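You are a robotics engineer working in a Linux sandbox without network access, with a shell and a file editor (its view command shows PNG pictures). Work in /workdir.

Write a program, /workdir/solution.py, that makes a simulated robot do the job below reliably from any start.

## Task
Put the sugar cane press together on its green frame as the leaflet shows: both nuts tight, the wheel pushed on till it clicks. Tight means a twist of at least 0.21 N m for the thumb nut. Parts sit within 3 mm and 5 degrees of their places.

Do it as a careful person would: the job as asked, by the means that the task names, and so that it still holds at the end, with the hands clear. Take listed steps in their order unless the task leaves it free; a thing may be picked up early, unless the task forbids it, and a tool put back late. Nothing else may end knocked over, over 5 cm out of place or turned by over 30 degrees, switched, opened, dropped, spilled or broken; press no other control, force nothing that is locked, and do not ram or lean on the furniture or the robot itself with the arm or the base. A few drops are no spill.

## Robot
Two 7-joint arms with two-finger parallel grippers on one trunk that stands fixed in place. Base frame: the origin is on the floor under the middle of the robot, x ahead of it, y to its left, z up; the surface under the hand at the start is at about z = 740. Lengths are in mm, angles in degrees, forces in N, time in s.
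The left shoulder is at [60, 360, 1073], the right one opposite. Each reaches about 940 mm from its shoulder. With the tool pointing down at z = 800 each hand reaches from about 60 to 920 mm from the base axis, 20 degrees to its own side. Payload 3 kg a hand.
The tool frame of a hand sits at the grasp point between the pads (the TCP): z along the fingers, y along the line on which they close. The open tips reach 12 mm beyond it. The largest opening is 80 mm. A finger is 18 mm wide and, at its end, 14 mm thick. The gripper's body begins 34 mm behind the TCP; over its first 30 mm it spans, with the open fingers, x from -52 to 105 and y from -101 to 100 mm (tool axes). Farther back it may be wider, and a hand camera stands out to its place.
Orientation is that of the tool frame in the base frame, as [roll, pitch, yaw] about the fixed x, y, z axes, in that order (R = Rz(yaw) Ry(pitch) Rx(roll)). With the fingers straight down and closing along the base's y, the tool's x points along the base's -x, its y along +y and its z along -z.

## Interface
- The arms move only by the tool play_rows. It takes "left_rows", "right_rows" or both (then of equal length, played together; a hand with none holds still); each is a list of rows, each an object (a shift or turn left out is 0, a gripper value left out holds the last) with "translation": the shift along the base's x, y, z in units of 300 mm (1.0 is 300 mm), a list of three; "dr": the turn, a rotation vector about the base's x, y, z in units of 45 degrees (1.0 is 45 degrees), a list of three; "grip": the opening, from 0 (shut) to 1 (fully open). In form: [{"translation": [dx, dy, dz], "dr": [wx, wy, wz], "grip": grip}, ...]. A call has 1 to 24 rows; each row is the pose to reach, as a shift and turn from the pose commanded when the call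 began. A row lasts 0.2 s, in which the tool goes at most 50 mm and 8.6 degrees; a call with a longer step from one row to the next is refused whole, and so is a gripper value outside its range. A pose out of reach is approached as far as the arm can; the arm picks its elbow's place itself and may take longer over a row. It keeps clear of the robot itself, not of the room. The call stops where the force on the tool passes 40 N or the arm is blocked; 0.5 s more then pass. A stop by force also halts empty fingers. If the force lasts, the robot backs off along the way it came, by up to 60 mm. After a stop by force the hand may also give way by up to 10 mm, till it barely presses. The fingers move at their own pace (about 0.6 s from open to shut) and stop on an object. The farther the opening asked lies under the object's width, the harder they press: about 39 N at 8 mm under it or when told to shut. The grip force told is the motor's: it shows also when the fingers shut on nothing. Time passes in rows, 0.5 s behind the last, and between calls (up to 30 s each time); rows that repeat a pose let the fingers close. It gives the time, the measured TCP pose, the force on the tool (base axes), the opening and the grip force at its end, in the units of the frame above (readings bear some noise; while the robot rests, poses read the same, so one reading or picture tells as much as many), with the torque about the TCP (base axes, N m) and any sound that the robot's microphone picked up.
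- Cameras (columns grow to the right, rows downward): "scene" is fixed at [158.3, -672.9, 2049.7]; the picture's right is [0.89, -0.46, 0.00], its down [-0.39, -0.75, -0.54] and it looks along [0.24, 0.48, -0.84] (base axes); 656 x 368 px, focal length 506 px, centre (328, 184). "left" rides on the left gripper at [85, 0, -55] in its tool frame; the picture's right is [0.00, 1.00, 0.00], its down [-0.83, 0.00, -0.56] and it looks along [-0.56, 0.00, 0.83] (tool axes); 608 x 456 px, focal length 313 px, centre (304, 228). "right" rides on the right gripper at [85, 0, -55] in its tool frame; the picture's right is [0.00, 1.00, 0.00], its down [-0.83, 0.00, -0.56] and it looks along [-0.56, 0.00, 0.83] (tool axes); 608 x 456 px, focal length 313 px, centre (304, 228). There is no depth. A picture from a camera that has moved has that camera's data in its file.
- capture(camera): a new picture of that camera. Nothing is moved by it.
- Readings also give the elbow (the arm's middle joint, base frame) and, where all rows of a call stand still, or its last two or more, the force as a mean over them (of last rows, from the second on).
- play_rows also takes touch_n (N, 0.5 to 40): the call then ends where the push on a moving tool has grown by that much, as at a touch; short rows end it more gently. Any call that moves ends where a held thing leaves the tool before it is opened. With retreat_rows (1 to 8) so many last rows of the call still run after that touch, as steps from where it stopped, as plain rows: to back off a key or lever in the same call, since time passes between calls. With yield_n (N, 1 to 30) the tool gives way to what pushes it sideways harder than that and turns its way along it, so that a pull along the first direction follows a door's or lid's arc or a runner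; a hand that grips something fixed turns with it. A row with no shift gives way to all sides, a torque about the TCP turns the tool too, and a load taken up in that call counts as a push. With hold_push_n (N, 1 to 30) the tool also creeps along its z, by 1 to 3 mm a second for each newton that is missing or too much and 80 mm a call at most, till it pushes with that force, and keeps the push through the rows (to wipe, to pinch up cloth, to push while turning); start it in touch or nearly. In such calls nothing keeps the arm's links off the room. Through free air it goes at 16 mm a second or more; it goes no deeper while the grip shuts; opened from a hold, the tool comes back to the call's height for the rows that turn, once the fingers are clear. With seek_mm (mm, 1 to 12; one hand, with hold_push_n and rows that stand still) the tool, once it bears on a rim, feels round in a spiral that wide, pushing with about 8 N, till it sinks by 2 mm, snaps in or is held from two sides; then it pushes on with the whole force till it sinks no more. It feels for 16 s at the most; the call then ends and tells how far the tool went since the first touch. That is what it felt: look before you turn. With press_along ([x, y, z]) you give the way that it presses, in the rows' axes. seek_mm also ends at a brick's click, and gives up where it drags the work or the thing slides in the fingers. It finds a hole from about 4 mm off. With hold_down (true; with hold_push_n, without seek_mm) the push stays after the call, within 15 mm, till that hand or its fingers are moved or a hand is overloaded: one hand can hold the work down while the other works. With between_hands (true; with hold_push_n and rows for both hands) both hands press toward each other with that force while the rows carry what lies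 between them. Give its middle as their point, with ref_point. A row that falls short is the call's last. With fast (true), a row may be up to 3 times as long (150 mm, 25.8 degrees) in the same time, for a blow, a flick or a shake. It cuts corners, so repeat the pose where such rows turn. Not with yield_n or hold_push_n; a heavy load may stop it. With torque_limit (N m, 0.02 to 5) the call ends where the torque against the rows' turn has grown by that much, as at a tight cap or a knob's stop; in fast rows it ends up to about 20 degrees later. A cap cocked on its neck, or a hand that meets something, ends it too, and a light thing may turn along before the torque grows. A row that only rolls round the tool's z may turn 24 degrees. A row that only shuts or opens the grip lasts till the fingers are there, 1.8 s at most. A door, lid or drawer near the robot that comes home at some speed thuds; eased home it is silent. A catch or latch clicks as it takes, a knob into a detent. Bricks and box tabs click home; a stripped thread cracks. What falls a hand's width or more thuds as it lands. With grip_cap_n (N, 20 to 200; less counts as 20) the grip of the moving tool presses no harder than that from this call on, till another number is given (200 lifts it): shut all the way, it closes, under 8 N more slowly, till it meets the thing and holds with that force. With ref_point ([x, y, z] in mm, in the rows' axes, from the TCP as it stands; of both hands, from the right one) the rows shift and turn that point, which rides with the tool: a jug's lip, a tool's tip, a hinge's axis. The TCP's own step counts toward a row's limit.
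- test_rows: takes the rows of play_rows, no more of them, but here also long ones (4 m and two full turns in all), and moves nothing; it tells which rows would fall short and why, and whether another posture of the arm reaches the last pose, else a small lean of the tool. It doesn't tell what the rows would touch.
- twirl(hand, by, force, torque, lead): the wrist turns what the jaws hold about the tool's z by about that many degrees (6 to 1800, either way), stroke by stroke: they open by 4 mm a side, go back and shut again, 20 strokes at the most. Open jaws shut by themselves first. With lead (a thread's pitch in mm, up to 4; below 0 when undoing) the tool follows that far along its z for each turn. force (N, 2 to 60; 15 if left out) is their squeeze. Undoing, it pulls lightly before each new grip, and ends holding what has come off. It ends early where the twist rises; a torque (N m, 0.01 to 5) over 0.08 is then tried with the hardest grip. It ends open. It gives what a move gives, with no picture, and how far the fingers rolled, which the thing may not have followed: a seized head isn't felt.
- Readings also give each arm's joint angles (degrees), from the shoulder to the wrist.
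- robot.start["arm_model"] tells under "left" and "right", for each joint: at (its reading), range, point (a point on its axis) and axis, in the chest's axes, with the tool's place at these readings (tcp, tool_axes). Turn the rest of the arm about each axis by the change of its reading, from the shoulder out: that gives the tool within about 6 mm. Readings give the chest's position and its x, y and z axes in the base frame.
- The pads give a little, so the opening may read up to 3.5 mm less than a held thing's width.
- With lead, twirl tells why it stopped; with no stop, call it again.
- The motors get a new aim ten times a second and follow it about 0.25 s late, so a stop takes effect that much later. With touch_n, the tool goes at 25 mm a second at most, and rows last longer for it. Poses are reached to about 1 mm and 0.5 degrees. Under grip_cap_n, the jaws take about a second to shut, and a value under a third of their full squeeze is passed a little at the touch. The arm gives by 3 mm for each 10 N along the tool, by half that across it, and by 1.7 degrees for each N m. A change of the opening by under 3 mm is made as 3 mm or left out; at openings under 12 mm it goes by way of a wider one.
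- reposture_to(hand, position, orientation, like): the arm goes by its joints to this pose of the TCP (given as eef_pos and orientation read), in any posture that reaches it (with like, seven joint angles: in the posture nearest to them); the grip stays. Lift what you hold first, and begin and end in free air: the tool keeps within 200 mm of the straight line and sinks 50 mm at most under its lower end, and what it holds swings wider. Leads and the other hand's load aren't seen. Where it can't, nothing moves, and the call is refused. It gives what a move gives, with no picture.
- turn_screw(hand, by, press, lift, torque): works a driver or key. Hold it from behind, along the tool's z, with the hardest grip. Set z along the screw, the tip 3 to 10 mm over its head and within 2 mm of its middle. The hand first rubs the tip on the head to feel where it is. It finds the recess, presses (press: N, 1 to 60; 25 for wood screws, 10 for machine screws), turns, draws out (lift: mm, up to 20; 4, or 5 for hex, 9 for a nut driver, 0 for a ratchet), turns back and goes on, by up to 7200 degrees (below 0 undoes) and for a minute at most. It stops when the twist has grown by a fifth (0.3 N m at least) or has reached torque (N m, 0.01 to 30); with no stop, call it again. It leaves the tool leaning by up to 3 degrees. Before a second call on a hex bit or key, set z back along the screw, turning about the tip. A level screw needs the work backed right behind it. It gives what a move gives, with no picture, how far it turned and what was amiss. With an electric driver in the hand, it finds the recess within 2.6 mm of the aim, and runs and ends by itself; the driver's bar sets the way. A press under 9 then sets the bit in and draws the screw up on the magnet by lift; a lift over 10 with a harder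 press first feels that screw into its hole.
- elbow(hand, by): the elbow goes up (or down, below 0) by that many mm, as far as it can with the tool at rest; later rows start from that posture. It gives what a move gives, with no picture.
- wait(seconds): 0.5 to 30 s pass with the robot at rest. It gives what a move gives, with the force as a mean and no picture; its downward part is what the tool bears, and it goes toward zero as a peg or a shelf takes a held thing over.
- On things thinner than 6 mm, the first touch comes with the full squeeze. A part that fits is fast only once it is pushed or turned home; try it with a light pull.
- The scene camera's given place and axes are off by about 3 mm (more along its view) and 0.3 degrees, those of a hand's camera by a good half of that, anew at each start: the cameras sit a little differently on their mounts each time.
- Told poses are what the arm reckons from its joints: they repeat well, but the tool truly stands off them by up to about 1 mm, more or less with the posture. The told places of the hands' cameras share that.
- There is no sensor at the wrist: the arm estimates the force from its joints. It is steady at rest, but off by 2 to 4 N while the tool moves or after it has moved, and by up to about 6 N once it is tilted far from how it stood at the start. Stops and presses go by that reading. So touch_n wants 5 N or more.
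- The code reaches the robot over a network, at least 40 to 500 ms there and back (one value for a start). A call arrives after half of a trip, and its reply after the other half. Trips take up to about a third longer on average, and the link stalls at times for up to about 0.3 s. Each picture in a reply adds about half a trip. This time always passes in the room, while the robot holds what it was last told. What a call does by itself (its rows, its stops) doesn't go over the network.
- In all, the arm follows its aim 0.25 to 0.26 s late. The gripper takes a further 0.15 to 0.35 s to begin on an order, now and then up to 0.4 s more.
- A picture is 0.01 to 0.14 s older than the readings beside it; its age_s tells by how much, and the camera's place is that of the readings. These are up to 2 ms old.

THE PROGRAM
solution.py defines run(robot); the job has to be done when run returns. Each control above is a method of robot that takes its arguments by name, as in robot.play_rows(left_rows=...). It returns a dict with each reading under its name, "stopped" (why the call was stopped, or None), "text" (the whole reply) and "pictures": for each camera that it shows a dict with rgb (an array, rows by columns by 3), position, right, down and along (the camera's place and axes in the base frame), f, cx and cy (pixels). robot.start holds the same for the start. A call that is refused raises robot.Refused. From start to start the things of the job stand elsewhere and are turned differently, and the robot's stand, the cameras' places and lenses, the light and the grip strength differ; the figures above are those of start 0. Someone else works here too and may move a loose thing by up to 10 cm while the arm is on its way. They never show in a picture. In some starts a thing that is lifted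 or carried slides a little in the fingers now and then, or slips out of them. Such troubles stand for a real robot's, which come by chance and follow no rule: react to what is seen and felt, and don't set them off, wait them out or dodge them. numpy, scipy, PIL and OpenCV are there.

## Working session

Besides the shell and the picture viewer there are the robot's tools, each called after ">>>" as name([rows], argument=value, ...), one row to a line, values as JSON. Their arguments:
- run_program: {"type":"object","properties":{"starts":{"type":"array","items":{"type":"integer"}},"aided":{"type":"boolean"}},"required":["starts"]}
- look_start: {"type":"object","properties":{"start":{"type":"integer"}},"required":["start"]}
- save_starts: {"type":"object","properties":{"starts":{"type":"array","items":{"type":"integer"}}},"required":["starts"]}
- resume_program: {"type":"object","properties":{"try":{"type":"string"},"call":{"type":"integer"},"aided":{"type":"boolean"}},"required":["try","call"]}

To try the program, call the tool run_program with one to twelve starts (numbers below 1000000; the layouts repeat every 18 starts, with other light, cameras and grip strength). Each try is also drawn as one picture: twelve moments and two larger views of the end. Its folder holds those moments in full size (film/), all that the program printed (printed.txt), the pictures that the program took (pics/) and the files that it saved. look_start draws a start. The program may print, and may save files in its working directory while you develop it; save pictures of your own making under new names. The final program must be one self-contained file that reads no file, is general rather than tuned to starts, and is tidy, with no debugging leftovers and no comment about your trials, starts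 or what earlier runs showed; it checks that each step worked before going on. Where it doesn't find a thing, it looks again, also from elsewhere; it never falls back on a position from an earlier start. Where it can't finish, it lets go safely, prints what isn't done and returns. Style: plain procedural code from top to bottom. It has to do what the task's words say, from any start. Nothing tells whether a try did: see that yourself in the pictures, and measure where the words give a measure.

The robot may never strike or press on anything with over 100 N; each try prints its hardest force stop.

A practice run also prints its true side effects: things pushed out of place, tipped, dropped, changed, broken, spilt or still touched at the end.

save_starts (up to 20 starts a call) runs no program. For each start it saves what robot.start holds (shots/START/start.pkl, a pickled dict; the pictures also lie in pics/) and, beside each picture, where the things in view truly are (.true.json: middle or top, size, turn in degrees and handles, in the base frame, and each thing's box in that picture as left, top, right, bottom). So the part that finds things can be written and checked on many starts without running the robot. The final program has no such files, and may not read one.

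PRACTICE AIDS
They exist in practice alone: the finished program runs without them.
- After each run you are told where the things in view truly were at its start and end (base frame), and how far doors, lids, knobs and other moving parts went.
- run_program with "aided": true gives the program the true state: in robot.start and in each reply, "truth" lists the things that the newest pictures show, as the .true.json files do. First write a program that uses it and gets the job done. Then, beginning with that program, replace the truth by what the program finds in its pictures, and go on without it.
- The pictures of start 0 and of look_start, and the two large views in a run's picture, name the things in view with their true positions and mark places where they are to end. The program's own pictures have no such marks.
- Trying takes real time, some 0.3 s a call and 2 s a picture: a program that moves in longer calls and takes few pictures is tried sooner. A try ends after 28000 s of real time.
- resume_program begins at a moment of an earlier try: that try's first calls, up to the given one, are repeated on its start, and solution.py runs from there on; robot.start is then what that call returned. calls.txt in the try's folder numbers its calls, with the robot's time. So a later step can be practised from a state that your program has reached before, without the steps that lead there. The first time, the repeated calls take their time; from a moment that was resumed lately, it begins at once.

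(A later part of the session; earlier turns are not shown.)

```bash
cd /workdir && wc -l src/*.py && ls dev
```

```text
  142 src/10_geometry.py
   87 src/20_models.py
   49 src/25_kinds.py
  106 src/30_fit.py
  243 src/35_search.py
   49 src/40_arm.py
   90 src/42_hand.py
   79 src/45_grips.py
  171 src/50_room.py
  205 src/55_plan.py
  108 src/60_moves.py
  135 src/65_look.py
  218 src/70_handle.py
  117 src/90_run.py
 1799 total
build.py
drop.py
dv.py
dv2.py
e1.py
e2.py
e3.py
e4.py
e5.py
ed.py
exp0.py
frame.pkl
hooks.py
known0.pkl
known1.pkl
known10.pkl
known11.pkl
known12.pkl
known13.pkl
known14.pkl
known15.pkl
known16.pkl
known17.pkl
known2.pkl
known3.pkl
known4.pkl
known5.pkl
known6.pkl
known7.pkl
known8.pkl
known9.pkl
lg.sh
lib0.py
m_fing.py
m_frame.py
m_parts.py
m_parts2.py
rs.py
sh.py
t1.py
t2.py
t3.py
t_cal.py
t_dbg.py
t_dbg2.py
t_dbg3.py
t_gap.py
t_hold.py
t_ik.py
t_plan.py
t_rail.py
t_search.py
truth.py
util.py
v_arm.py
v_hand.py
v_miss.py
v_miss2.py
v_miss3.py
```

```bash
cd /workdir && cat src/10_geometry.py src/20_models.py src/25_kinds.py
```

```text
import itertools

import cv2
import numpy as np
from scipy.spatial import ConvexHull, cKDTree
from scipy.spatial.transform import Rotation


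# ---------------------------------------------------------------- poses (4 x 4 matrices, mm and degrees)

def shift(x=0.0, y=0.0, z=0.0):
    pose = np.eye(4)
    pose[:3, 3] = x, y, z
    return pose


def turn(x=0.0, y=0.0, z=0.0):
    """The turn by the rotation vector (x, y, z)."""
    pose = np.eye(4)
    pose[:3, :3] = cv2.Rodrigues(np.radians([x, y, z]).astype(float))[0]
    return pose


def inverse(pose):
    back = np.eye(4)
    back[:3, :3] = pose[:3, :3].T
    back[:3, 3] = -pose[:3, :3].T @ pose[:3, 3]
    return back


def apply(pose, points):
    return np.asarray(points, float) @ pose[:3, :3].T + pose[:3, 3]


def turn_vector(pose):
    return Rotation.from_matrix(pose[:3, :3]).as_rotvec(degrees=True)


def apart(a, b):
    """How far two poses are apart: (mm, degrees)."""
    return np.linalg.norm(a[:3, 3] - b[:3, 3]), np.linalg.norm(turn_vector(inverse(a) @ b))


def heading(pose):
    return np.degrees(np.arctan2(pose[1, 0], pose[0, 0]))


def unit(vectors):
    return vectors / (np.linalg.norm(vectors, axis=-1, keepdims=True) + 1e-12)


# ---------------------------------------------------------------- shapes: unions of convex solids

def box(xs, ys, zs):
    return np.array(list(itertools.product(xs, ys, zs)), float)


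def lathe(profile, axis=2, at=(0, 0, 0), sides=24):
    """Corner points of a convex turned solid; the profile lists (radius, place along the axis)."""
    angles = np.arange(sides) * 2 * np.pi / sides
    rings = [np.c_[r * np.cos(angles), r * np.sin(angles), np.full(sides, h)] for r, h in profile]
    return np.roll(np.vstack(rings), axis + 1, axis=1) + at


def rounded(half_x, half_y, radius, z):
    """Corner points of a level rectangle with rounded corners."""
    arc = lathe([(radius, z)], sides=16)
    return np.vstack([arc + (sx * (half_x - radius), sy * (half_y - radius), 0) for sx in (1, -1) for sy in (1, -1)])


def rings(profile, axis=2, at=(0, 0, 0), count=20):
    """Edge samples round the inner corners of a turned profile, which has the material on its left."""
    out, up, rows = lathe([(1, 0)], axis, sides=count), np.eye(3)[axis], []
    normals = [out * dh - up * dr for dr, dh in unit(np.diff(profile, axis=0))]
    for (r, h), before, after in zip(profile[1:], normals, normals[1:]):
        rows.append(np.hstack([out * r + up * h + at, np.cross(up, out), before, after]))
    return np.vstack(rows)


def hole(radius, height, facing=1, **place):
    """Edge samples of a hole's rim on a face."""
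    return rings([(radius + 1, height), (radius, height), (radius, height - facing)][::facing], **place)


def planes_of(points):
    planes = ConvexHull(points).equations
    return planes[np.unique(planes.round(4) + 0.0, axis=0, return_index=True)[1]]


def depth_in(solids, points):
    """For each point, how deep it lies in the solid that it is deepest in (below 0: outside all)."""
    return np.max([-(points @ s[:, :3].T + s[:, 3]).max(1) for s in solids], axis=0)


def hull_edges(points, spacing):
    """Samples of a convex solid's edges, as rows of point, tangent and the normals of the two faces."""
    hull = ConvexHull(points)
    normals, rows = hull.equations[:, :3], []
    for i, neighbours in enumerate(hull.neighbors):
        for k, j in enumerate(neighbours):
            if j > i and normals[i] @ normals[j] < 0.9999:
                a, b = points[np.delete(hull.simplices[i], k)]
                count = max(1, round(np.linalg.norm(b - a) / spacing))
                along = (np.arange(count)[:, None] + 0.5) / count
                rows.append(np.hstack([a + along * (b - a), np.tile(np.r_[unit(b - a), normals[i], normals[j]], (count, 1))]))
    return np.vstack(rows)


def hull_skin(points, spacing):
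    """Points spread over a convex solid's faces."""
    patches = []
    for corners in points[ConvexHull(points).simplices]:
        count = int(np.ptp(corners, axis=0).max() / spacing * 1.5) + 1
        u, v = np.triu_indices(count + 1)
        patches.append(np.c_[u, v - u, count - v] / count @ corners)
    skin = np.vstack(patches)
    return skin[np.unique((skin / spacing).round(), axis=0, return_index=True)[1]]


def shape(pieces, spacing, marks=(), bare=()):
    """A thing's model: convex solids, points on their skin, and samples of the edges that a camera can see.
    marks are further edges, bare are further solids whose own edges don't show."""
    solids = [planes_of(p) for p in [*pieces, *bare]]
    edges = np.vstack([np.empty((0, 12))] + [hull_edges(p, spacing) for p in pieces])
    point, first, second = edges[:, :3], edges[:, 6:9], edges[:, 9:]
    keep = depth_in(solids, point + 0.1 * unit(first + second)) < 0.05
    for face, other in ((first, second), (second, first)):
        onward = point + 0.4 * unit(other - face * (face * other).sum(1, keepdims=True))
        keep &= (depth_in(solids, onward - 0.02 * face) < 0) | (depth_in(solids, onward + 0.02 * face) > 0)
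    edges = np.vstack([edges[keep], *marks])
    skin = np.vstack([hull_skin(p, 1.4 * spacing) for p in [*pieces, *bare]])
    skin = skin[depth_in(solids, skin) < 0.1]
    corners = np.vstack([*pieces, *bare])
    corners = corners[ConvexHull(corners).vertices]
    middle = (corners.min(0) + corners.max(0)) / 2
    return dict(pieces=[*pieces, *bare], solids=solids, edges=edges, corners=corners, skin=np.vstack([skin, corners]),
                middle=middle, radius=np.linalg.norm(corners - middle, axis=1).max())


def thinned(rows, count):
    """At most so many of the rows, evenly picked."""
    return rows[np.unique(np.arange(count) * len(rows) // count)] if len(rows) else rows


# ---------------------------------------------------------------- the press and its parts
# The frame's axes: the origin is on the table under the middle of the rollers, x points away from the guard's side,
# y toward the gears, z up. Each part's axes are the frame's when it is in place, but for the wheel's (z along its hub).

BOTH = (1, -1)


def frame_shape():
    pieces = [box((-121.5, 55.7), (-87.5, 87.5), (0, 10)), box((-115.4, -113), (-50.5, 50.5), (10, 16.5)),
              box((41, 43.4), (-50.5, 50.5), (10, 16.5))]
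    for s in BOTH:
        side, bush = (s * 56.3, s * 69.7), (s * 52.5, s * 73.5)
        pieces += [box((-115.4, 43.4), (s * 50.5, s * 52.9), (10, 16.5)), box((-39.7, 39.7), side, (10, 69.5)),
                   box((-12.6, 12.6), bush, (69.5, 76)), box((-46.3, -39.7), (s * 66, s * 69.7), (54.5, 114)),
                   np.vstack([box((-50.6, -46.3), side, (54.5, 114)), box((-50.6, -49.4), side, (119,))]),
                   lathe([(4, 164), (4, 186.5), (2.8, 188)], at=(-s * 26, s * 63, 0), sides=16)]
        pieces += [lathe([(6.2, 10), (6.2, 15)], at=(x, s * 76, 0), sides=6) for x in (-110, -60)]
        for t in BOTH:
            pieces += [np.vstack([box((t * 12.6, t * 39.7), side, (69.5, 161)), box((t * 15.6, t * 39.7), side, (164,))]),
                       box((t * 8.5, t * 12.6), bush, (76, 85))]
    return shape(pieces, 3)


def pan_shape():
    walls = [box((s * 72, s * 74), (-44, 44), (1, 29.8)) for s in BOTH] + [box((-70, 70), (s * 46, s * 47.8), (1, 29.8)) for s in BOTH]
    rim = hull_edges(np.vstack([rounded(74.2, 48.1, 7.5, 30), rounded(74.2, 48.1, 7.5, 0)]), 3)
    foot = hull_edges(np.vstack([rounded(74.9 - d, 48.8 - d, 8 - d, z) for d, z in ((4, 0), (2, 0.5), (0.5, 2), (0, 4), (0, 30))]), 3)
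    return shape([], 3, [rim[rim[:, 2] > 29], foot[foot[:, 2] < 5]], walls + [box((-71, 71), (-45, 45), (0, 2))])


def strainer_shape():
    legs = [box((-57, 57), (s * 37.5, s * 39.5), (0, 10.5)) for s in BOTH]
    tab = box((-3.9, 3.9), (-15.7, 15.7), (12.8, 36))
    return shape([box((-69, 69), (-43, 43), (10.5, 12.8)), tab], 3, [hull_edges(tab, 2)], legs)


def roller_shape(end, tip=()):
    profiles = [[(24.3, -35), (24.3, 35)], [(8, -52), (12, -48.5), (12, 48.5), (8, 52)], [(8, -end), (8, 98)],
                [(26, 98), (26, 111.5)], *tip]
    return shape([lathe(profile, 1) for profile in profiles], 3)


def bearing_shape(height, notch, floor):
    pieces = [box((-12, 12), (-10.5, 10.5), (notch, floor))]
    for s in BOTH:
        pieces += [box((s * 8.5, s * 12), (-10.5, 10.5), (0, height))]
        pieces += [box((s * 12, s * 18), (t * 7.6, t * 10.5), (0, height)) for t in BOTH]
    return shape(pieces, 2)


def guard_shape():
    rims = [hole(16, 2.5, axis=0, count=30), rings([(16, -20), (16, -24.5), (19, -24.5), (19, -20)], 0, count=30)]
    model = shape([box((-2.5, 2.5), (-65, 65), (-50, 50))], 3, rims, [lathe([(18.8, -2.5), (18.8, -24.5)], 0)])
    return dict(model, skin=np.vstack([model["skin"][np.hypot(*model["skin"][:, 1:].T) > 16], rims[0][:, :3]]))


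def plate_shape():
    holes = [hole(5, 8, at=(-s * 26, s * 63, 0)) for s in BOTH]
    return shape([box((-38, 38), (-78, 78), (0, 8)), box((-7, 7), (-28, 28), (8, 28))], 3, holes)


def nut_shape():
    return shape([lathe([(14.6, 5), (14.6, 16)], sides=30), lathe([(8.8, 0), (8.8, 5)])], 2, [hole(4.2, 16), hole(4.2, 0, -1)])


def wheel_shape():
    pieces = [lathe([(15.1, 0), (15.1, 30), (11.1, 34)]), lathe([(7, 11), (11, 35), (11, 52), (8, 64)], at=(70, 0, 0))]
    pieces += [apply(turn(z=60 * k), lathe([(3.8, 13), (3.8, 66)], 0, (0, 0, 5.8), 12)) for k in range(6)]
    rim = [apply(turn(z=20 * k), lathe([(5, -13), (5, 13)], 1, (69.5, 0, 5.8), 8)) for k in range(18)]
    round_it = np.radians(np.arange(0, 391, 30))
    return shape(pieces, 4, [rings(np.c_[70 + 5.7 * np.cos(round_it), 5.8 + 5.7 * np.sin(round_it)], count=72)], rim)


def rest_shape():
    horns = [box((x + t * 10.3, x + t * 26), (s * 58, s * 68), (6, 38)) for x in (39, -39) for s in BOTH for t in BOTH]
    return shape([box((-66, 66), (-75, 75), (0, 6)), *horns], 4)


def stand_shape():
    return shape([box((-30, 30), (-75, 75), (0, 10))] + [box((s * 3.1, s * 8.4), (-70, 70), (10, 27)) for s in BOTH], 4)


def leaflet_shape():
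    sheet = np.vstack([box((-97, -94), (-210, 210), (4,)), box((51, 54), (-210, 210), (265,))])
    return shape([sheet], 7, bare=[np.vstack([box((-90, 96), (-200, 200), (0,)), box((20,), (-200, 200), (190,))])])


def resting(model, tip=np.eye(4), height=0.0):
    """The pose of a thing that is tipped like this and lies on the table (or so far above it), over the origin."""
    x, y, _ = apply(tip, model["middle"])
    return shift(-x, -y, height - apply(tip, model["corners"])[:, 2].min()) @ tip


def kind(model, colour, alike=(), tips=(), lies=((np.eye(4), 0),), play=0.5, accent=None, faces_robot=False):
    """alike: the turns that leave it looking the same. lies: how it usually lies, as (tip, height over the table);
    tips: how it may lie after a fall. play: how many degrees and mm it may be off such a pose.
    accent: a second colour and the places that have it."""
    rests = [resting(model, *lie) for lie in lies]
    sizes = [ConvexHull(piece).area for piece in model["pieces"]]
    places = np.vstack([thinned(hull_skin(0.6 * piece + 0.4 * piece.mean(0), 3), 1 + int(60 * size / sum(sizes)))
                        for piece, size in zip(model["pieces"], sizes)])
    if accent:
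        places = places[np.linalg.norm(places - accent[1].mean(0), axis=1) > 22]
    return dict(model=model, colour=colour, paint=[(colour, places)] + [accent] * bool(accent), alike=[np.eye(4), *alike],
                rests=rests, falls=rests + [resting(model, tip) for tip in tips], play=play, faces_robot=faces_robot)


def catalogue():
    half, gear = turn(z=180), lathe([(19, 105)], 1, sides=12)
    over = shift(z=24) @ turn(x=180) @ shift(z=-24)
    down, up = turn(y=-90), turn(y=90)
    guard_lies = [(down, 0), (turn(y=20) @ down, 0), (turn(x=18) @ down, 0), (up, 0), (up, 25), (turn(y=15) @ up, 0),
                  (turn(x=15) @ up, 0), (np.eye(4), 0), (np.eye(4), 10)]
    on_rest, rolled = [(np.eye(4), 10)], [turn(y=a) for a in range(15, 360, 15)]
    return {
        "frame": kind(frame_shape(), "green", faces_robot=True),
        "leaflet": kind(leaflet_shape(), "pale", faces_robot=True),
        "rest": kind(rest_shape(), "wood", alike=[half]),
        "stand": kind(stand_shape(), "wood", alike=[half]),
        "pan": kind(pan_shape(), "pale", [half], [turn(x=180)]),
        "strainer": kind(strainer_shape(), "pale", [half], [turn(y=160)]),
        "plain roller": kind(roller_shape(81), "pale", rolled, [np.eye(4)], on_rest, accent=("brass", gear)),
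        "drive roller": kind(roller_shape(85, [[(4, -106), (6, -103), (6, -85)]]), "pale", rolled, [np.eye(4)], on_rest,
                             accent=("dark", gear)),
        "bronze bearing": kind(bearing_shape(48, 7, 41), "brass", [half, over, half @ over], [turn(x=90), turn(y=90)]),
        "nylon bearing": kind(bearing_shape(29, 9, 29), "pale", [half], [turn(x=90), turn(y=90), turn(x=180)]),
        "guard": kind(guard_shape(), "red", alike=[turn(x=180)], lies=guard_lies, tips=[turn(x=90)], play=12),
        "top plate": kind(plate_shape(), "green", [half], [turn(x=180), turn(y=147)]),
        "nut": kind(nut_shape(), "brass", [turn(z=a) for a in range(30, 360, 30)], [turn(x=180), turn(x=90)]),
        "wheel": kind(wheel_shape(), "red", tips=[turn(y=158)], accent=("wood", lathe([(5, 45), (5, 60)], at=(70, 0, 0), sides=6))),
    }


KINDS = catalogue()
```

```bash
cd /workdir && cat src/30_fit.py src/35_search.py
```

```text
# ---------------------------------------------------------------- fitting shapes to pictures

def project(view, points):
    local = apply(inverse(view["pose"]), points)
    return local[..., :2] / np.maximum(local[..., 2:], 1.0) * view["f"] + view["centre"]


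def sample(image, pixels, border=cv2.BORDER_REPLICATE):
    """The image's values at these pixels, which are given as rows x columns x 2."""
    return cv2.remap(image, pixels.astype(np.float32), None, cv2.INTER_LINEAR, borderMode=border)


def silhouette(view, pieces, pose, margin):
    """The pixels that these convex pieces cover, with a margin."""
    mask = np.zeros(view["tone"].shape[:2], np.uint8)
    for piece in pieces:
        cv2.fillConvexPoly(mask, cv2.convexHull(project(view, apply(pose, piece)).round().astype(np.int32)), 1)
    return cv2.dilate(mask, np.ones((2 * margin + 1,) * 2, np.uint8))


def hidden(model, eye, points):
    """Which points the model hides from the eye (all in the model's axes)."""
    covered = np.zeros(len(points), bool)
    near = np.linalg.norm(np.cross(unit(points - eye), model["middle"] - eye), axis=1) < model["radius"]
    if near.any():
        planes, firsts = np.vstack(model["solids"]), np.cumsum([0] + [len(s) for s in model["solids"][:-1]])
        at_point = planes[:, :3] @ points[near].T + planes[:, 3:] + 0.3
        change = (planes[:, :3] @ eye + planes[:, 3] + 0.3)[:, None] - at_point + 1e-9
        enter = np.maximum.reduceat(np.where(change < 0, -at_point / change, 0), firsts)
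        leave = np.minimum.reduceat(np.where(change > 0, -at_point / change, 1), firsts)
        covered[near] = (enter.clip(0) < leave.clip(None, 1)).any(0)
    return covered


def visible_edges(model, pose, view, others=()):
    """Points and tangents of the model's edges that the view shows; others lists (model, pose) that may hide them."""
    edges, eye = model["edges"], apply(inverse(pose), view["pose"][:3, 3])
    ray = unit(eye - edges[:, :3])
    first, second = (ray * edges[:, 6:9]).sum(1), (ray * edges[:, 9:]).sum(1)
    sharp = (edges[:, 6:9] * edges[:, 9:]).sum(1) < 0.8
    shown = np.where(sharp, np.maximum(first, second) > 0.05, first * second < 0)
    edges = edges[shown & (np.abs((ray * edges[:, 3:6]).sum(1)) < 0.97)]
    pixels = project(view, apply(pose, edges[:, :3])).round().astype(int)
    height, width = view["blind"].shape
    inside = ((pixels > 3) & (pixels < (width - 4, height - 4))).all(1)
    edges = edges[inside][view["blind"][pixels[inside, 1], pixels[inside, 0]] == 0]
    for other, other_pose in [(model, pose), *others]:
        to_other = inverse(other_pose)
        edges = edges[~hidden(other, apply(to_other, view["pose"][:3, 3]), apply(to_other @ pose, edges[:, :3]))]
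    return edges[:, :3], edges[:, 3:6]


def match_edges(view, pose, points, tangents, reach):
    """Looks across each edge point for the picture's nearest clear edge: normals, offsets, strengths."""
    pixels = project(view, apply(pose, points))
    along = unit(project(view, apply(pose, points + 0.5 * tangents)) - pixels)
    normals = np.c_[-along[:, 1], along[:, 0]]
    steps = np.arange(-reach - 1.5, reach + 1.51, 0.5)
    line = pixels[:, None] + steps[None, :, None] * normals[:, None]
    colours = sum(sample(view["tone"], line + side * along[:, None]) for side in (-1.3, 0, 1.3)) / 3
    slope = np.linalg.norm(colours[:, 4:] - colours[:, :-4], axis=2)
    steps, left, middle, right = steps[3:-3], slope[:, :-2], slope[:, 1:-1], slope[:, 2:]
    merit = np.where((middle >= left) & (middle > right), middle / (middle + 25), 0) * np.exp(-(steps / reach) ** 2)
    row, best = np.arange(len(points)), merit.argmax(1)
    left, middle, right = left[row, best], middle[row, best], right[row, best]
    offsets = steps[best] + (0.25 * (right - left) / np.maximum(2 * middle - left - right, 1e-3)).clip(-0.5, 0.5)
    return normals, offsets, np.where(merit[row, best] > 0, middle ** 2 / (middle ** 2 + 12 ** 2), 0)


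def pixel_rates(view, pivot, points, normals):
    """How points (in the pivot's axes) move along their normals in the picture, per mm and degree about the pivot."""
    to_camera = inverse(view["pose"]) @ pivot
    local = apply(to_camera, points)
    rate = np.c_[normals, -(normals * local[:, :2]).sum(1) / local[:, 2]] * view["f"] / local[:, 2:] @ to_camera[:3, :3]
    return np.hstack([rate, np.radians(np.cross(points, rate))])


def fit(model, pose, views, freedom, reaches=(6, 4, 3, 2, 1.5), others=(), pivot=None, moved=np.eye(4)):
    """Lays the model's edges on those of the pictures. freedom tells how far the pose may be off, along and about
    the pivot's axes (if none is given: the base's, at the model's middle); moved is a first guess of that.
    Gives the pose and the share of edge points that found an edge."""
    pivot = shift(*apply(pose, model["middle"])) if pivot is None else pivot
    local, stiffness, share = inverse(pivot) @ pose, 1 / np.maximum(freedom, 1e-4) ** 2, 0.0
    pose = pivot @ moved @ local
    for reach in reaches:
        rates, offsets, strengths = [], [], []
        for view in views:
            points, tangents = visible_edges(model, pose, view, others)
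            if len(points):
                normals, offset, strength = match_edges(view, pose, points, tangents, reach)
                rates.append(pixel_rates(view, pivot @ moved, apply(local, points), normals))
                offsets.append(offset)
                strengths.append(strength)
        if sum(map(len, offsets)) < 12:
            return pose, 0.0
        rates, offsets, strengths = np.vstack(rates), np.hstack(offsets), np.hstack(strengths)
        gone, step = np.r_[moved[:3, 3], turn_vector(moved)], np.zeros(6)
        for width in (1.0, 0.6, 0.4, 0.3, 0.3):
            weights = strengths / (1 + ((offsets - rates @ step) / (width * reach)) ** 2) ** 2 / 2
            step = np.linalg.solve(rates.T * weights @ rates + np.diag(stiffness), rates.T * weights @ offsets - stiffness * gone)
        moved = moved @ shift(*step[:3]) @ turn(*step[3:])
        pose = pivot @ moved @ local
        share = np.mean(strengths * np.exp(-(offsets - rates @ step) ** 2))
    return pose, share


# ---------------------------------------------------------------- finding things on the table

RELIEF_CELL = 4.0


def ramp(values, low, high):
    return ((values - low) / (high - low)).clip(0, 1)


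def add_colours(view):
    """Adds maps of the materials' colours, judged against the table's, and of the edges' directions."""
    logs = np.log(cv2.GaussianBlur(view["rgb"].astype(np.float32), (0, 0), 1.0) + 6)
    tint = np.dstack([logs[..., 0] - logs[..., 1], logs[..., 2] - logs[..., 1]])
    tints, lights, table = tint[::4, ::4].reshape(-1, 2), logs[::4, ::4].mean(2).ravel(), np.array([0.07, -0.2])
    for width in (0.07, 0.05, 0.04, 0.03, 0.03):
        weights = np.exp(-((tints - table) ** 2).sum(1) / width ** 2) + 1e-12
        table = weights @ tints / weights.sum()
    warm, blue = np.moveaxis(tint - table, 2, 0)
    light = logs.mean(2) - weights @ lights / weights.sum()
    red, green, yellow = ramp(warm, 0.3, 0.5) * ramp(blue, -0.4, -0.2), ramp(-warm, 0.15, 0.3), ramp(-blue, 0.25, 0.5)
    plain, glare = (1 - red) * (1 - green), ramp(view["rgb"][..., 1].astype(np.float32), 235, 250)
    view["colours"] = dict(red=red, green=green, brass=np.maximum(yellow * plain, 0.6 * glare),
                           wood=ramp(warm, 0.06, 0.14) * (1 - red) * ramp(blue, -0.7, -0.45),
                           pale=ramp(blue, 0.02, 0.08) * plain, dark=ramp(-light, 0.3, 0.7) * plain * (1 - yellow))
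    across, down = (cv2.Sobel(view["tone"], cv2.CV_32F, dx, 1 - dx) / 4 for dx in (1, 0))
    xx, yy, xy = (across ** 2).sum(2), (down ** 2).sum(2), (across * down).sum(2)
    view["directions"] = np.dstack([xx - yy, 2 * xy]) / (xx + yy + 20 ** 2)[..., None]


def models_of(things):
    return [(KINDS[thing["kind"]]["model"], thing["pose"]) for thing in things]


def unexplained(view, known, table):
    """The view, with a map of the pixels on the table that neither the fingers nor the known things cover."""
    if "colours" not in view:
        add_colours(view)
    top = box(*(np.linspace(low, high, 30) for low, high in zip(table["low"], table["high"])), (table["z"],))
    covered = view["blind"] | 1 - silhouette(view, [top[apply(inverse(view["pose"]), top)[:, 2] > 30]], np.eye(4), 0)
    for model, pose in models_of(known):
        if in_front(view, model, pose):
            covered |= silhouette(view, model["pieces"], pose, 2)
    return dict(view, free=(1 - covered).astype(np.float32))


def in_front(view, model, pose):
    return apply(inverse(view["pose"]) @ pose, model["middle"])[2] > model["radius"] / 2


def without_known_edges(view, known):
    """The view, blind along the edges of the known things."""
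    blind, models = view["blind"].copy(), models_of(known)
    for k, (model, pose) in enumerate(models):
        if in_front(view, model, pose):
            points, tangents = visible_edges(model, pose, view, models[:k] + models[k + 1:])
            ends = np.stack([project(view, apply(pose, points + side * 1.5 * tangents)) for side in BOTH], axis=1)
            cv2.polylines(blind, list(ends.round().astype(np.int32)), False, 1, 2)
    return dict(view, blind=blind)


def with_relief(table, known):
    """The table, with a map of how high these things stand on it."""
    size = (np.subtract(table["high"], table["low"]) / RELIEF_CELL).astype(int)
    heights = np.zeros(size[::-1], np.float32)
    for model, pose in models_of(known):
        points = apply(pose, model["skin"])
        columns, rows = ((points[:, :2] - table["low"]) / RELIEF_CELL).round().astype(int).clip(0, size - 1).T
        np.maximum.at(heights, (rows, columns), points[:, 2] - table["z"])
    return dict(table, relief=cv2.morphologyEx(heights, cv2.MORPH_CLOSE, np.ones((3, 3))))


def ground(table, points):
    """The height of the table's relief under points, which are given as rows x columns x 3."""
    return table["z"] + sample(table["relief"], (points[..., :2] - table["low"]) / RELIEF_CELL)


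def shown_by(views, point):
    """The views that have this point in an uncovered part of the picture, the nearest first."""
    good = [v for v in views if sample(v["free"], project(v, point)[None, None] + [[(0, 0), (8, 0), (-8, 0), (0, 8), (0, -8)]],
                                       cv2.BORDER_CONSTANT).max() > 0]
    return sorted(good, key=lambda v: np.linalg.norm(v["pose"][:3, 3] - point))


def likely_spots(what, views, table, count):
    """The places on the table that have most of this kind's colour about them."""
    model = what["model"]
    xs, ys = (np.arange(low + 15, high - 15, 4.0) for low, high in zip(table["low"], table["high"]))
    plane = np.dstack(np.meshgrid(xs, ys, indexing="ij"))
    plane = np.dstack([plane, ground(table, plane) + min(apply(what["rests"][0], model["middle"])[2], 30)])
    total = sum(sample(np.dstack([v["colours"][what["colour"]] * v["free"], v["free"]]), project(v, plane), cv2.BORDER_CONSTANT)
                for v in views)
    near, around = (cv2.GaussianBlur(total[..., 0] / (total[..., 1] + 0.3), (0, 0), min(model["radius"], 110) / k) for k in (12, 4))
    merit = near - around * (model["radius"] < 40)
    spots = []
    while len(spots) < count and merit.max() > 0.05:
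        i, j = np.unravel_index(merit.argmax(), merit.shape)
        spots.append(plane[i, j])
        merit[np.linalg.norm(plane - plane[i, j], axis=2) < min(0.8 * model["radius"], 65)] = 0
    return spots


def scan_offsets(model):
    step, count = np.clip(model["radius"] / 10, 2.5, 10), max(6, int(model["radius"] / 17))
    return np.arange(-count, count + 1) * step


def scan(what, views, spot, table, rests):
    """Tries the ways that the thing can lie, at all headings, round about the spot. Gives the poses, the best first."""
    model, steps = dict(what["model"], edges=thinned(what["model"]["edges"], 400)), scan_offsets(what["model"])
    grid, turn_step, maps, found = box(steps, steps, (0,)), np.clip(700 / model["radius"], 3, 15), [], []
    for view in views:
        blur = 0.5 * (steps[1] - steps[0]) * view["f"] / np.linalg.norm(view["pose"][:3, 3] - spot)
        directions = cv2.GaussianBlur(view["directions"] * view["free"][..., None], (0, 0), blur) * max(1, blur / 1.3)
        maps.append([np.dstack([directions, view["free"]])]
                    + [np.dstack([view["colours"][colour] * view["free"], view["free"]]) for colour, _ in what["paint"]])
    for rest in rests:
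        tries = []
        period = 360 / sum(abs(rest[2, :3] @ (same[:3, :3] @ rest[2, :3]) - 1) < 0.01 for same in what["alike"])
        for yaw in np.arange(-30, 31, turn_step) if what["faces_robot"] else np.arange(0, period, turn_step):
            pose = shift(spot[0], spot[1], table["z"]) @ turn(z=yaw) @ rest
            skin = apply(pose, thinned(model["skin"], 40)) + grid[:, None]
            offsets = np.c_[grid[:, :2], np.sort(ground(table, skin) - skin[..., 2])[:, -4].clip(0)]
            sums = np.zeros((len(maps[0]), len(offsets), 2))
            for view, (edge_map, *colour_maps) in zip(views, maps):
                points, tangents = (thinned(rows, 90) for rows in visible_edges(model, shift(*np.median(offsets, 0)) @ pose, view))
                if len(points):
                    along = unit(project(view, apply(pose, points + tangents)) - project(view, apply(pose, points)))
                    seen = sample(edge_map, project(view, apply(pose, points) + offsets[:, None]), cv2.BORDER_CONSTANT)
                    agree = seen[..., 0] * (along[:, 1] ** 2 - along[:, 0] ** 2) - seen[..., 1] * 2 * along[:, 0] * along[:, 1]
                    sums[0] += np.c_[agree.mean(1), seen[..., 2].mean(1)]
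                for k, (colour_map, (_, places)) in enumerate(zip(colour_maps, what["paint"])):
                    sums[k + 1] += sample(colour_map, project(view, apply(pose, places) + offsets[:, None]), cv2.BORDER_CONSTANT).mean(1)
            means = sums[..., 0] / (sums[..., 1] + 0.3)
            merit = means[0] + 0.5 * means[1:].mean(0)
            tries.append((merit.max(), shift(*offsets[merit.argmax()]) @ pose))
        found += sorted(tries, key=lambda entry: -entry[0])[:3 if len(rests) < 12 else 1]
    return [pose for _, pose in sorted(found, key=lambda entry: -entry[0])]


def colour_share(what, pose, views):
    """How well the colours that the views show at this pose agree with the kind's (0 to 1)."""
    shares = []
    for colour, places in what["paint"]:
        total = sum(sample(np.dstack([v["colours"][colour] * v["free"], v["free"]]), project(v, apply(pose, places))[None],
                           cv2.BORDER_CONSTANT)[0].mean(0) for v in views)
        shares.append(total[0] / (total[1] + 0.1))
    return min(shares)


def lying_freedom(play, off):
    """How far a thing that lies on the table may be off its pose, along and about the base's axes."""
    return np.array([off, off, play, play, play, off])


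def offers_at(name, spot, views, known, table, rests, play):
    """The likeliest ways in which a thing of this kind may lie near the spot, each with its merit."""
    what, near, offers = KINDS[name], shown_by(views, spot)[:3], []
    model = dict(what["model"], edges=thinned(what["model"]["edges"], 900))
    reaches = (8, 6, 4, 3, 2, 1.5) if model["radius"] > 40 else (3, 3, 2, 1.5)
    for pose in scan(what, near, spot, table, rests)[:min(3 * len(rests), 20)] if near else []:
        pose, share = fit(model, pose, near, lying_freedom(play, 10), reaches, models_of(known))
        offers.append(dict(kind=name, pose=pose, merit=share * ramp(colour_share(what, pose, near), 0.1, 0.5), seated=False, fallen=False))
    return offers


def search(names, views, known, table):
    """Looks all over the table for things of these kinds, one for each name, lying as usual. Gives those that it finds."""
    views, table, offers = [unexplained(view, known, table) for view in views], with_relief(table, []), []
    for name in sorted(set(names)):
        for spot in likely_spots(KINDS[name], views, table, len(names) + 3):
            offers += offers_at(name, spot, views, known, table, KINDS[name]["rests"], KINDS[name]["play"])
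    found, wanted = [], list(names)
    for offer in sorted(offers, key=lambda offer: -offer["merit"]):
        if offer["merit"] > 0.3 and offer["kind"] in wanted and not any(overlap(offer, other, -1) for other in found + known):
            wanted.remove(offer["kind"])
            found.append(offer)
    return found + (search(wanted, views, known + found, table) if found and wanted else [])


def any_lies(what):
    """Poses with every side of the thing upward, about 20 degrees apart."""
    ups = []
    for tilt in range(0, 181, 20):
        for yaw in np.linspace(0, 360, 1 + int(18 * np.sin(np.radians(tilt))), endpoint=False):
            tip = turn(x=tilt) @ turn(z=yaw)
            if all(up[2, :3] @ same[:3, :3] @ tip[2, :3] < 0.975 for up in ups for same in what["alike"]):
                ups.append(tip)
    return [resting(what["model"], tip) for tip in ups]


def rummage(name, views, known, table, lost_at):
    """Looks for a fallen part, which may lie in any way and on other things. Gives it, if it finds it."""
    what, flat, heaped = KINDS[name], with_relief(table, []), with_relief(table, known)
    same_colour = [thing for thing in known if KINDS[thing["kind"]]["colour"] == what["colour"]]
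    spots = [(spot, surface) for covers, surface in ((known, flat), (same_colour, heaped))
             for spot in likely_spots(what, [unexplained(view, covers, table) for view in views], surface, 3)]
    steps = np.arange(-4, 5) * scan_offsets(what["model"])[-1] * 2
    tiles = np.array([tile + lost_at for tile in box(steps, steps, (0,)) if np.linalg.norm(tile) < 150])
    tiles[:, 2] = ground(with_relief(table, same_colour), tiles[None])[0]
    spots += [(tile, heaped) for tile in tiles if tile[2] > table["z"] + 3 or np.allclose(tile[:2], lost_at[:2])]
    views, best = [unexplained(without_known_edges(view, known), [], table) for view in views], dict(merit=0.3)
    for rests, count in ((what["falls"], len(spots)), (any_lies(what), 3)):
        merits = []
        for spot, surface in spots[:count]:
            offers = [dict(offer, merit=offer["merit"] * credit(offer, views, known, heaped), fallen=True)
                      for offer in offers_at(name, spot, views, known, surface, rests, 10)]
            merits.append(max([offer["merit"] for offer in offers], default=0))
            best = max([best, *offers], key=lambda offer: offer["merit"])
            LOGOFFER(spot, offers)  #dbg
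        if best["merit"] > 0.6:
            break
        spots = [spots[k] for k in np.argsort(merits)[::-1]]
    return [best] if "pose" in best else []


def credit(thing, views, known, table):
    """How far a pose can be believed: not if the thing would float or be inside something; less if it would be
    upside down, or if little of it would show."""
    (model, pose), = models_of([thing])
    skin = apply(pose, model["skin"])
    sunk, afloat = table["z"] - skin[:, 2].min(), (skin[:, 2] - ground(table, skin[None])[0]).min()
    if sunk > 4 or afloat > 5 or any(overlap(thing, other, 1.5) for other in known):
        return 0.0
    upright = max(rest[2, :3] @ same[:3, :3] @ pose[2, :3] for rest in KINDS[thing["kind"]]["rests"] for same in KINDS[thing["kind"]]["alike"])
    shown = sum(sight(model, pose, view, models_of(known)) for view in shown_by(views, apply(pose, model["middle"]))[:3])
    return (0.9 + 0.1 * upright) * ramp(np.float64(shown), 0.4, 1.5)


def sight(model, pose, view, others):
    """The share that the view shows of those of the model's edges that face it."""
    everywhere = dict(view, f=view["f"] / 20, blind=0 * view["blind"])
    return in_front(view, model, pose) and len(visible_edges(model, pose, view, others)[0]) / (len(visible_edges(model, pose, everywhere)[0]) + 1)


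def overlap(one, other, depth):
    """Whether two things would be in one another, deeper than so many mm."""
    (model, pose), (other_model, other_pose) = sorted(models_of([one, other]), key=lambda entry: entry[0]["radius"])
    if depth < 0 and {one["kind"], other["kind"]} <= {"pan", "strainer"}:
        return np.linalg.norm(pose[:2, 3] - other_pose[:2, 3]) < 60
    points = apply(inverse(other_pose) @ pose, thinned(model["skin"], 300))
    return np.mean(depth_in(other_model["solids"], points) > depth) > 0.15
```

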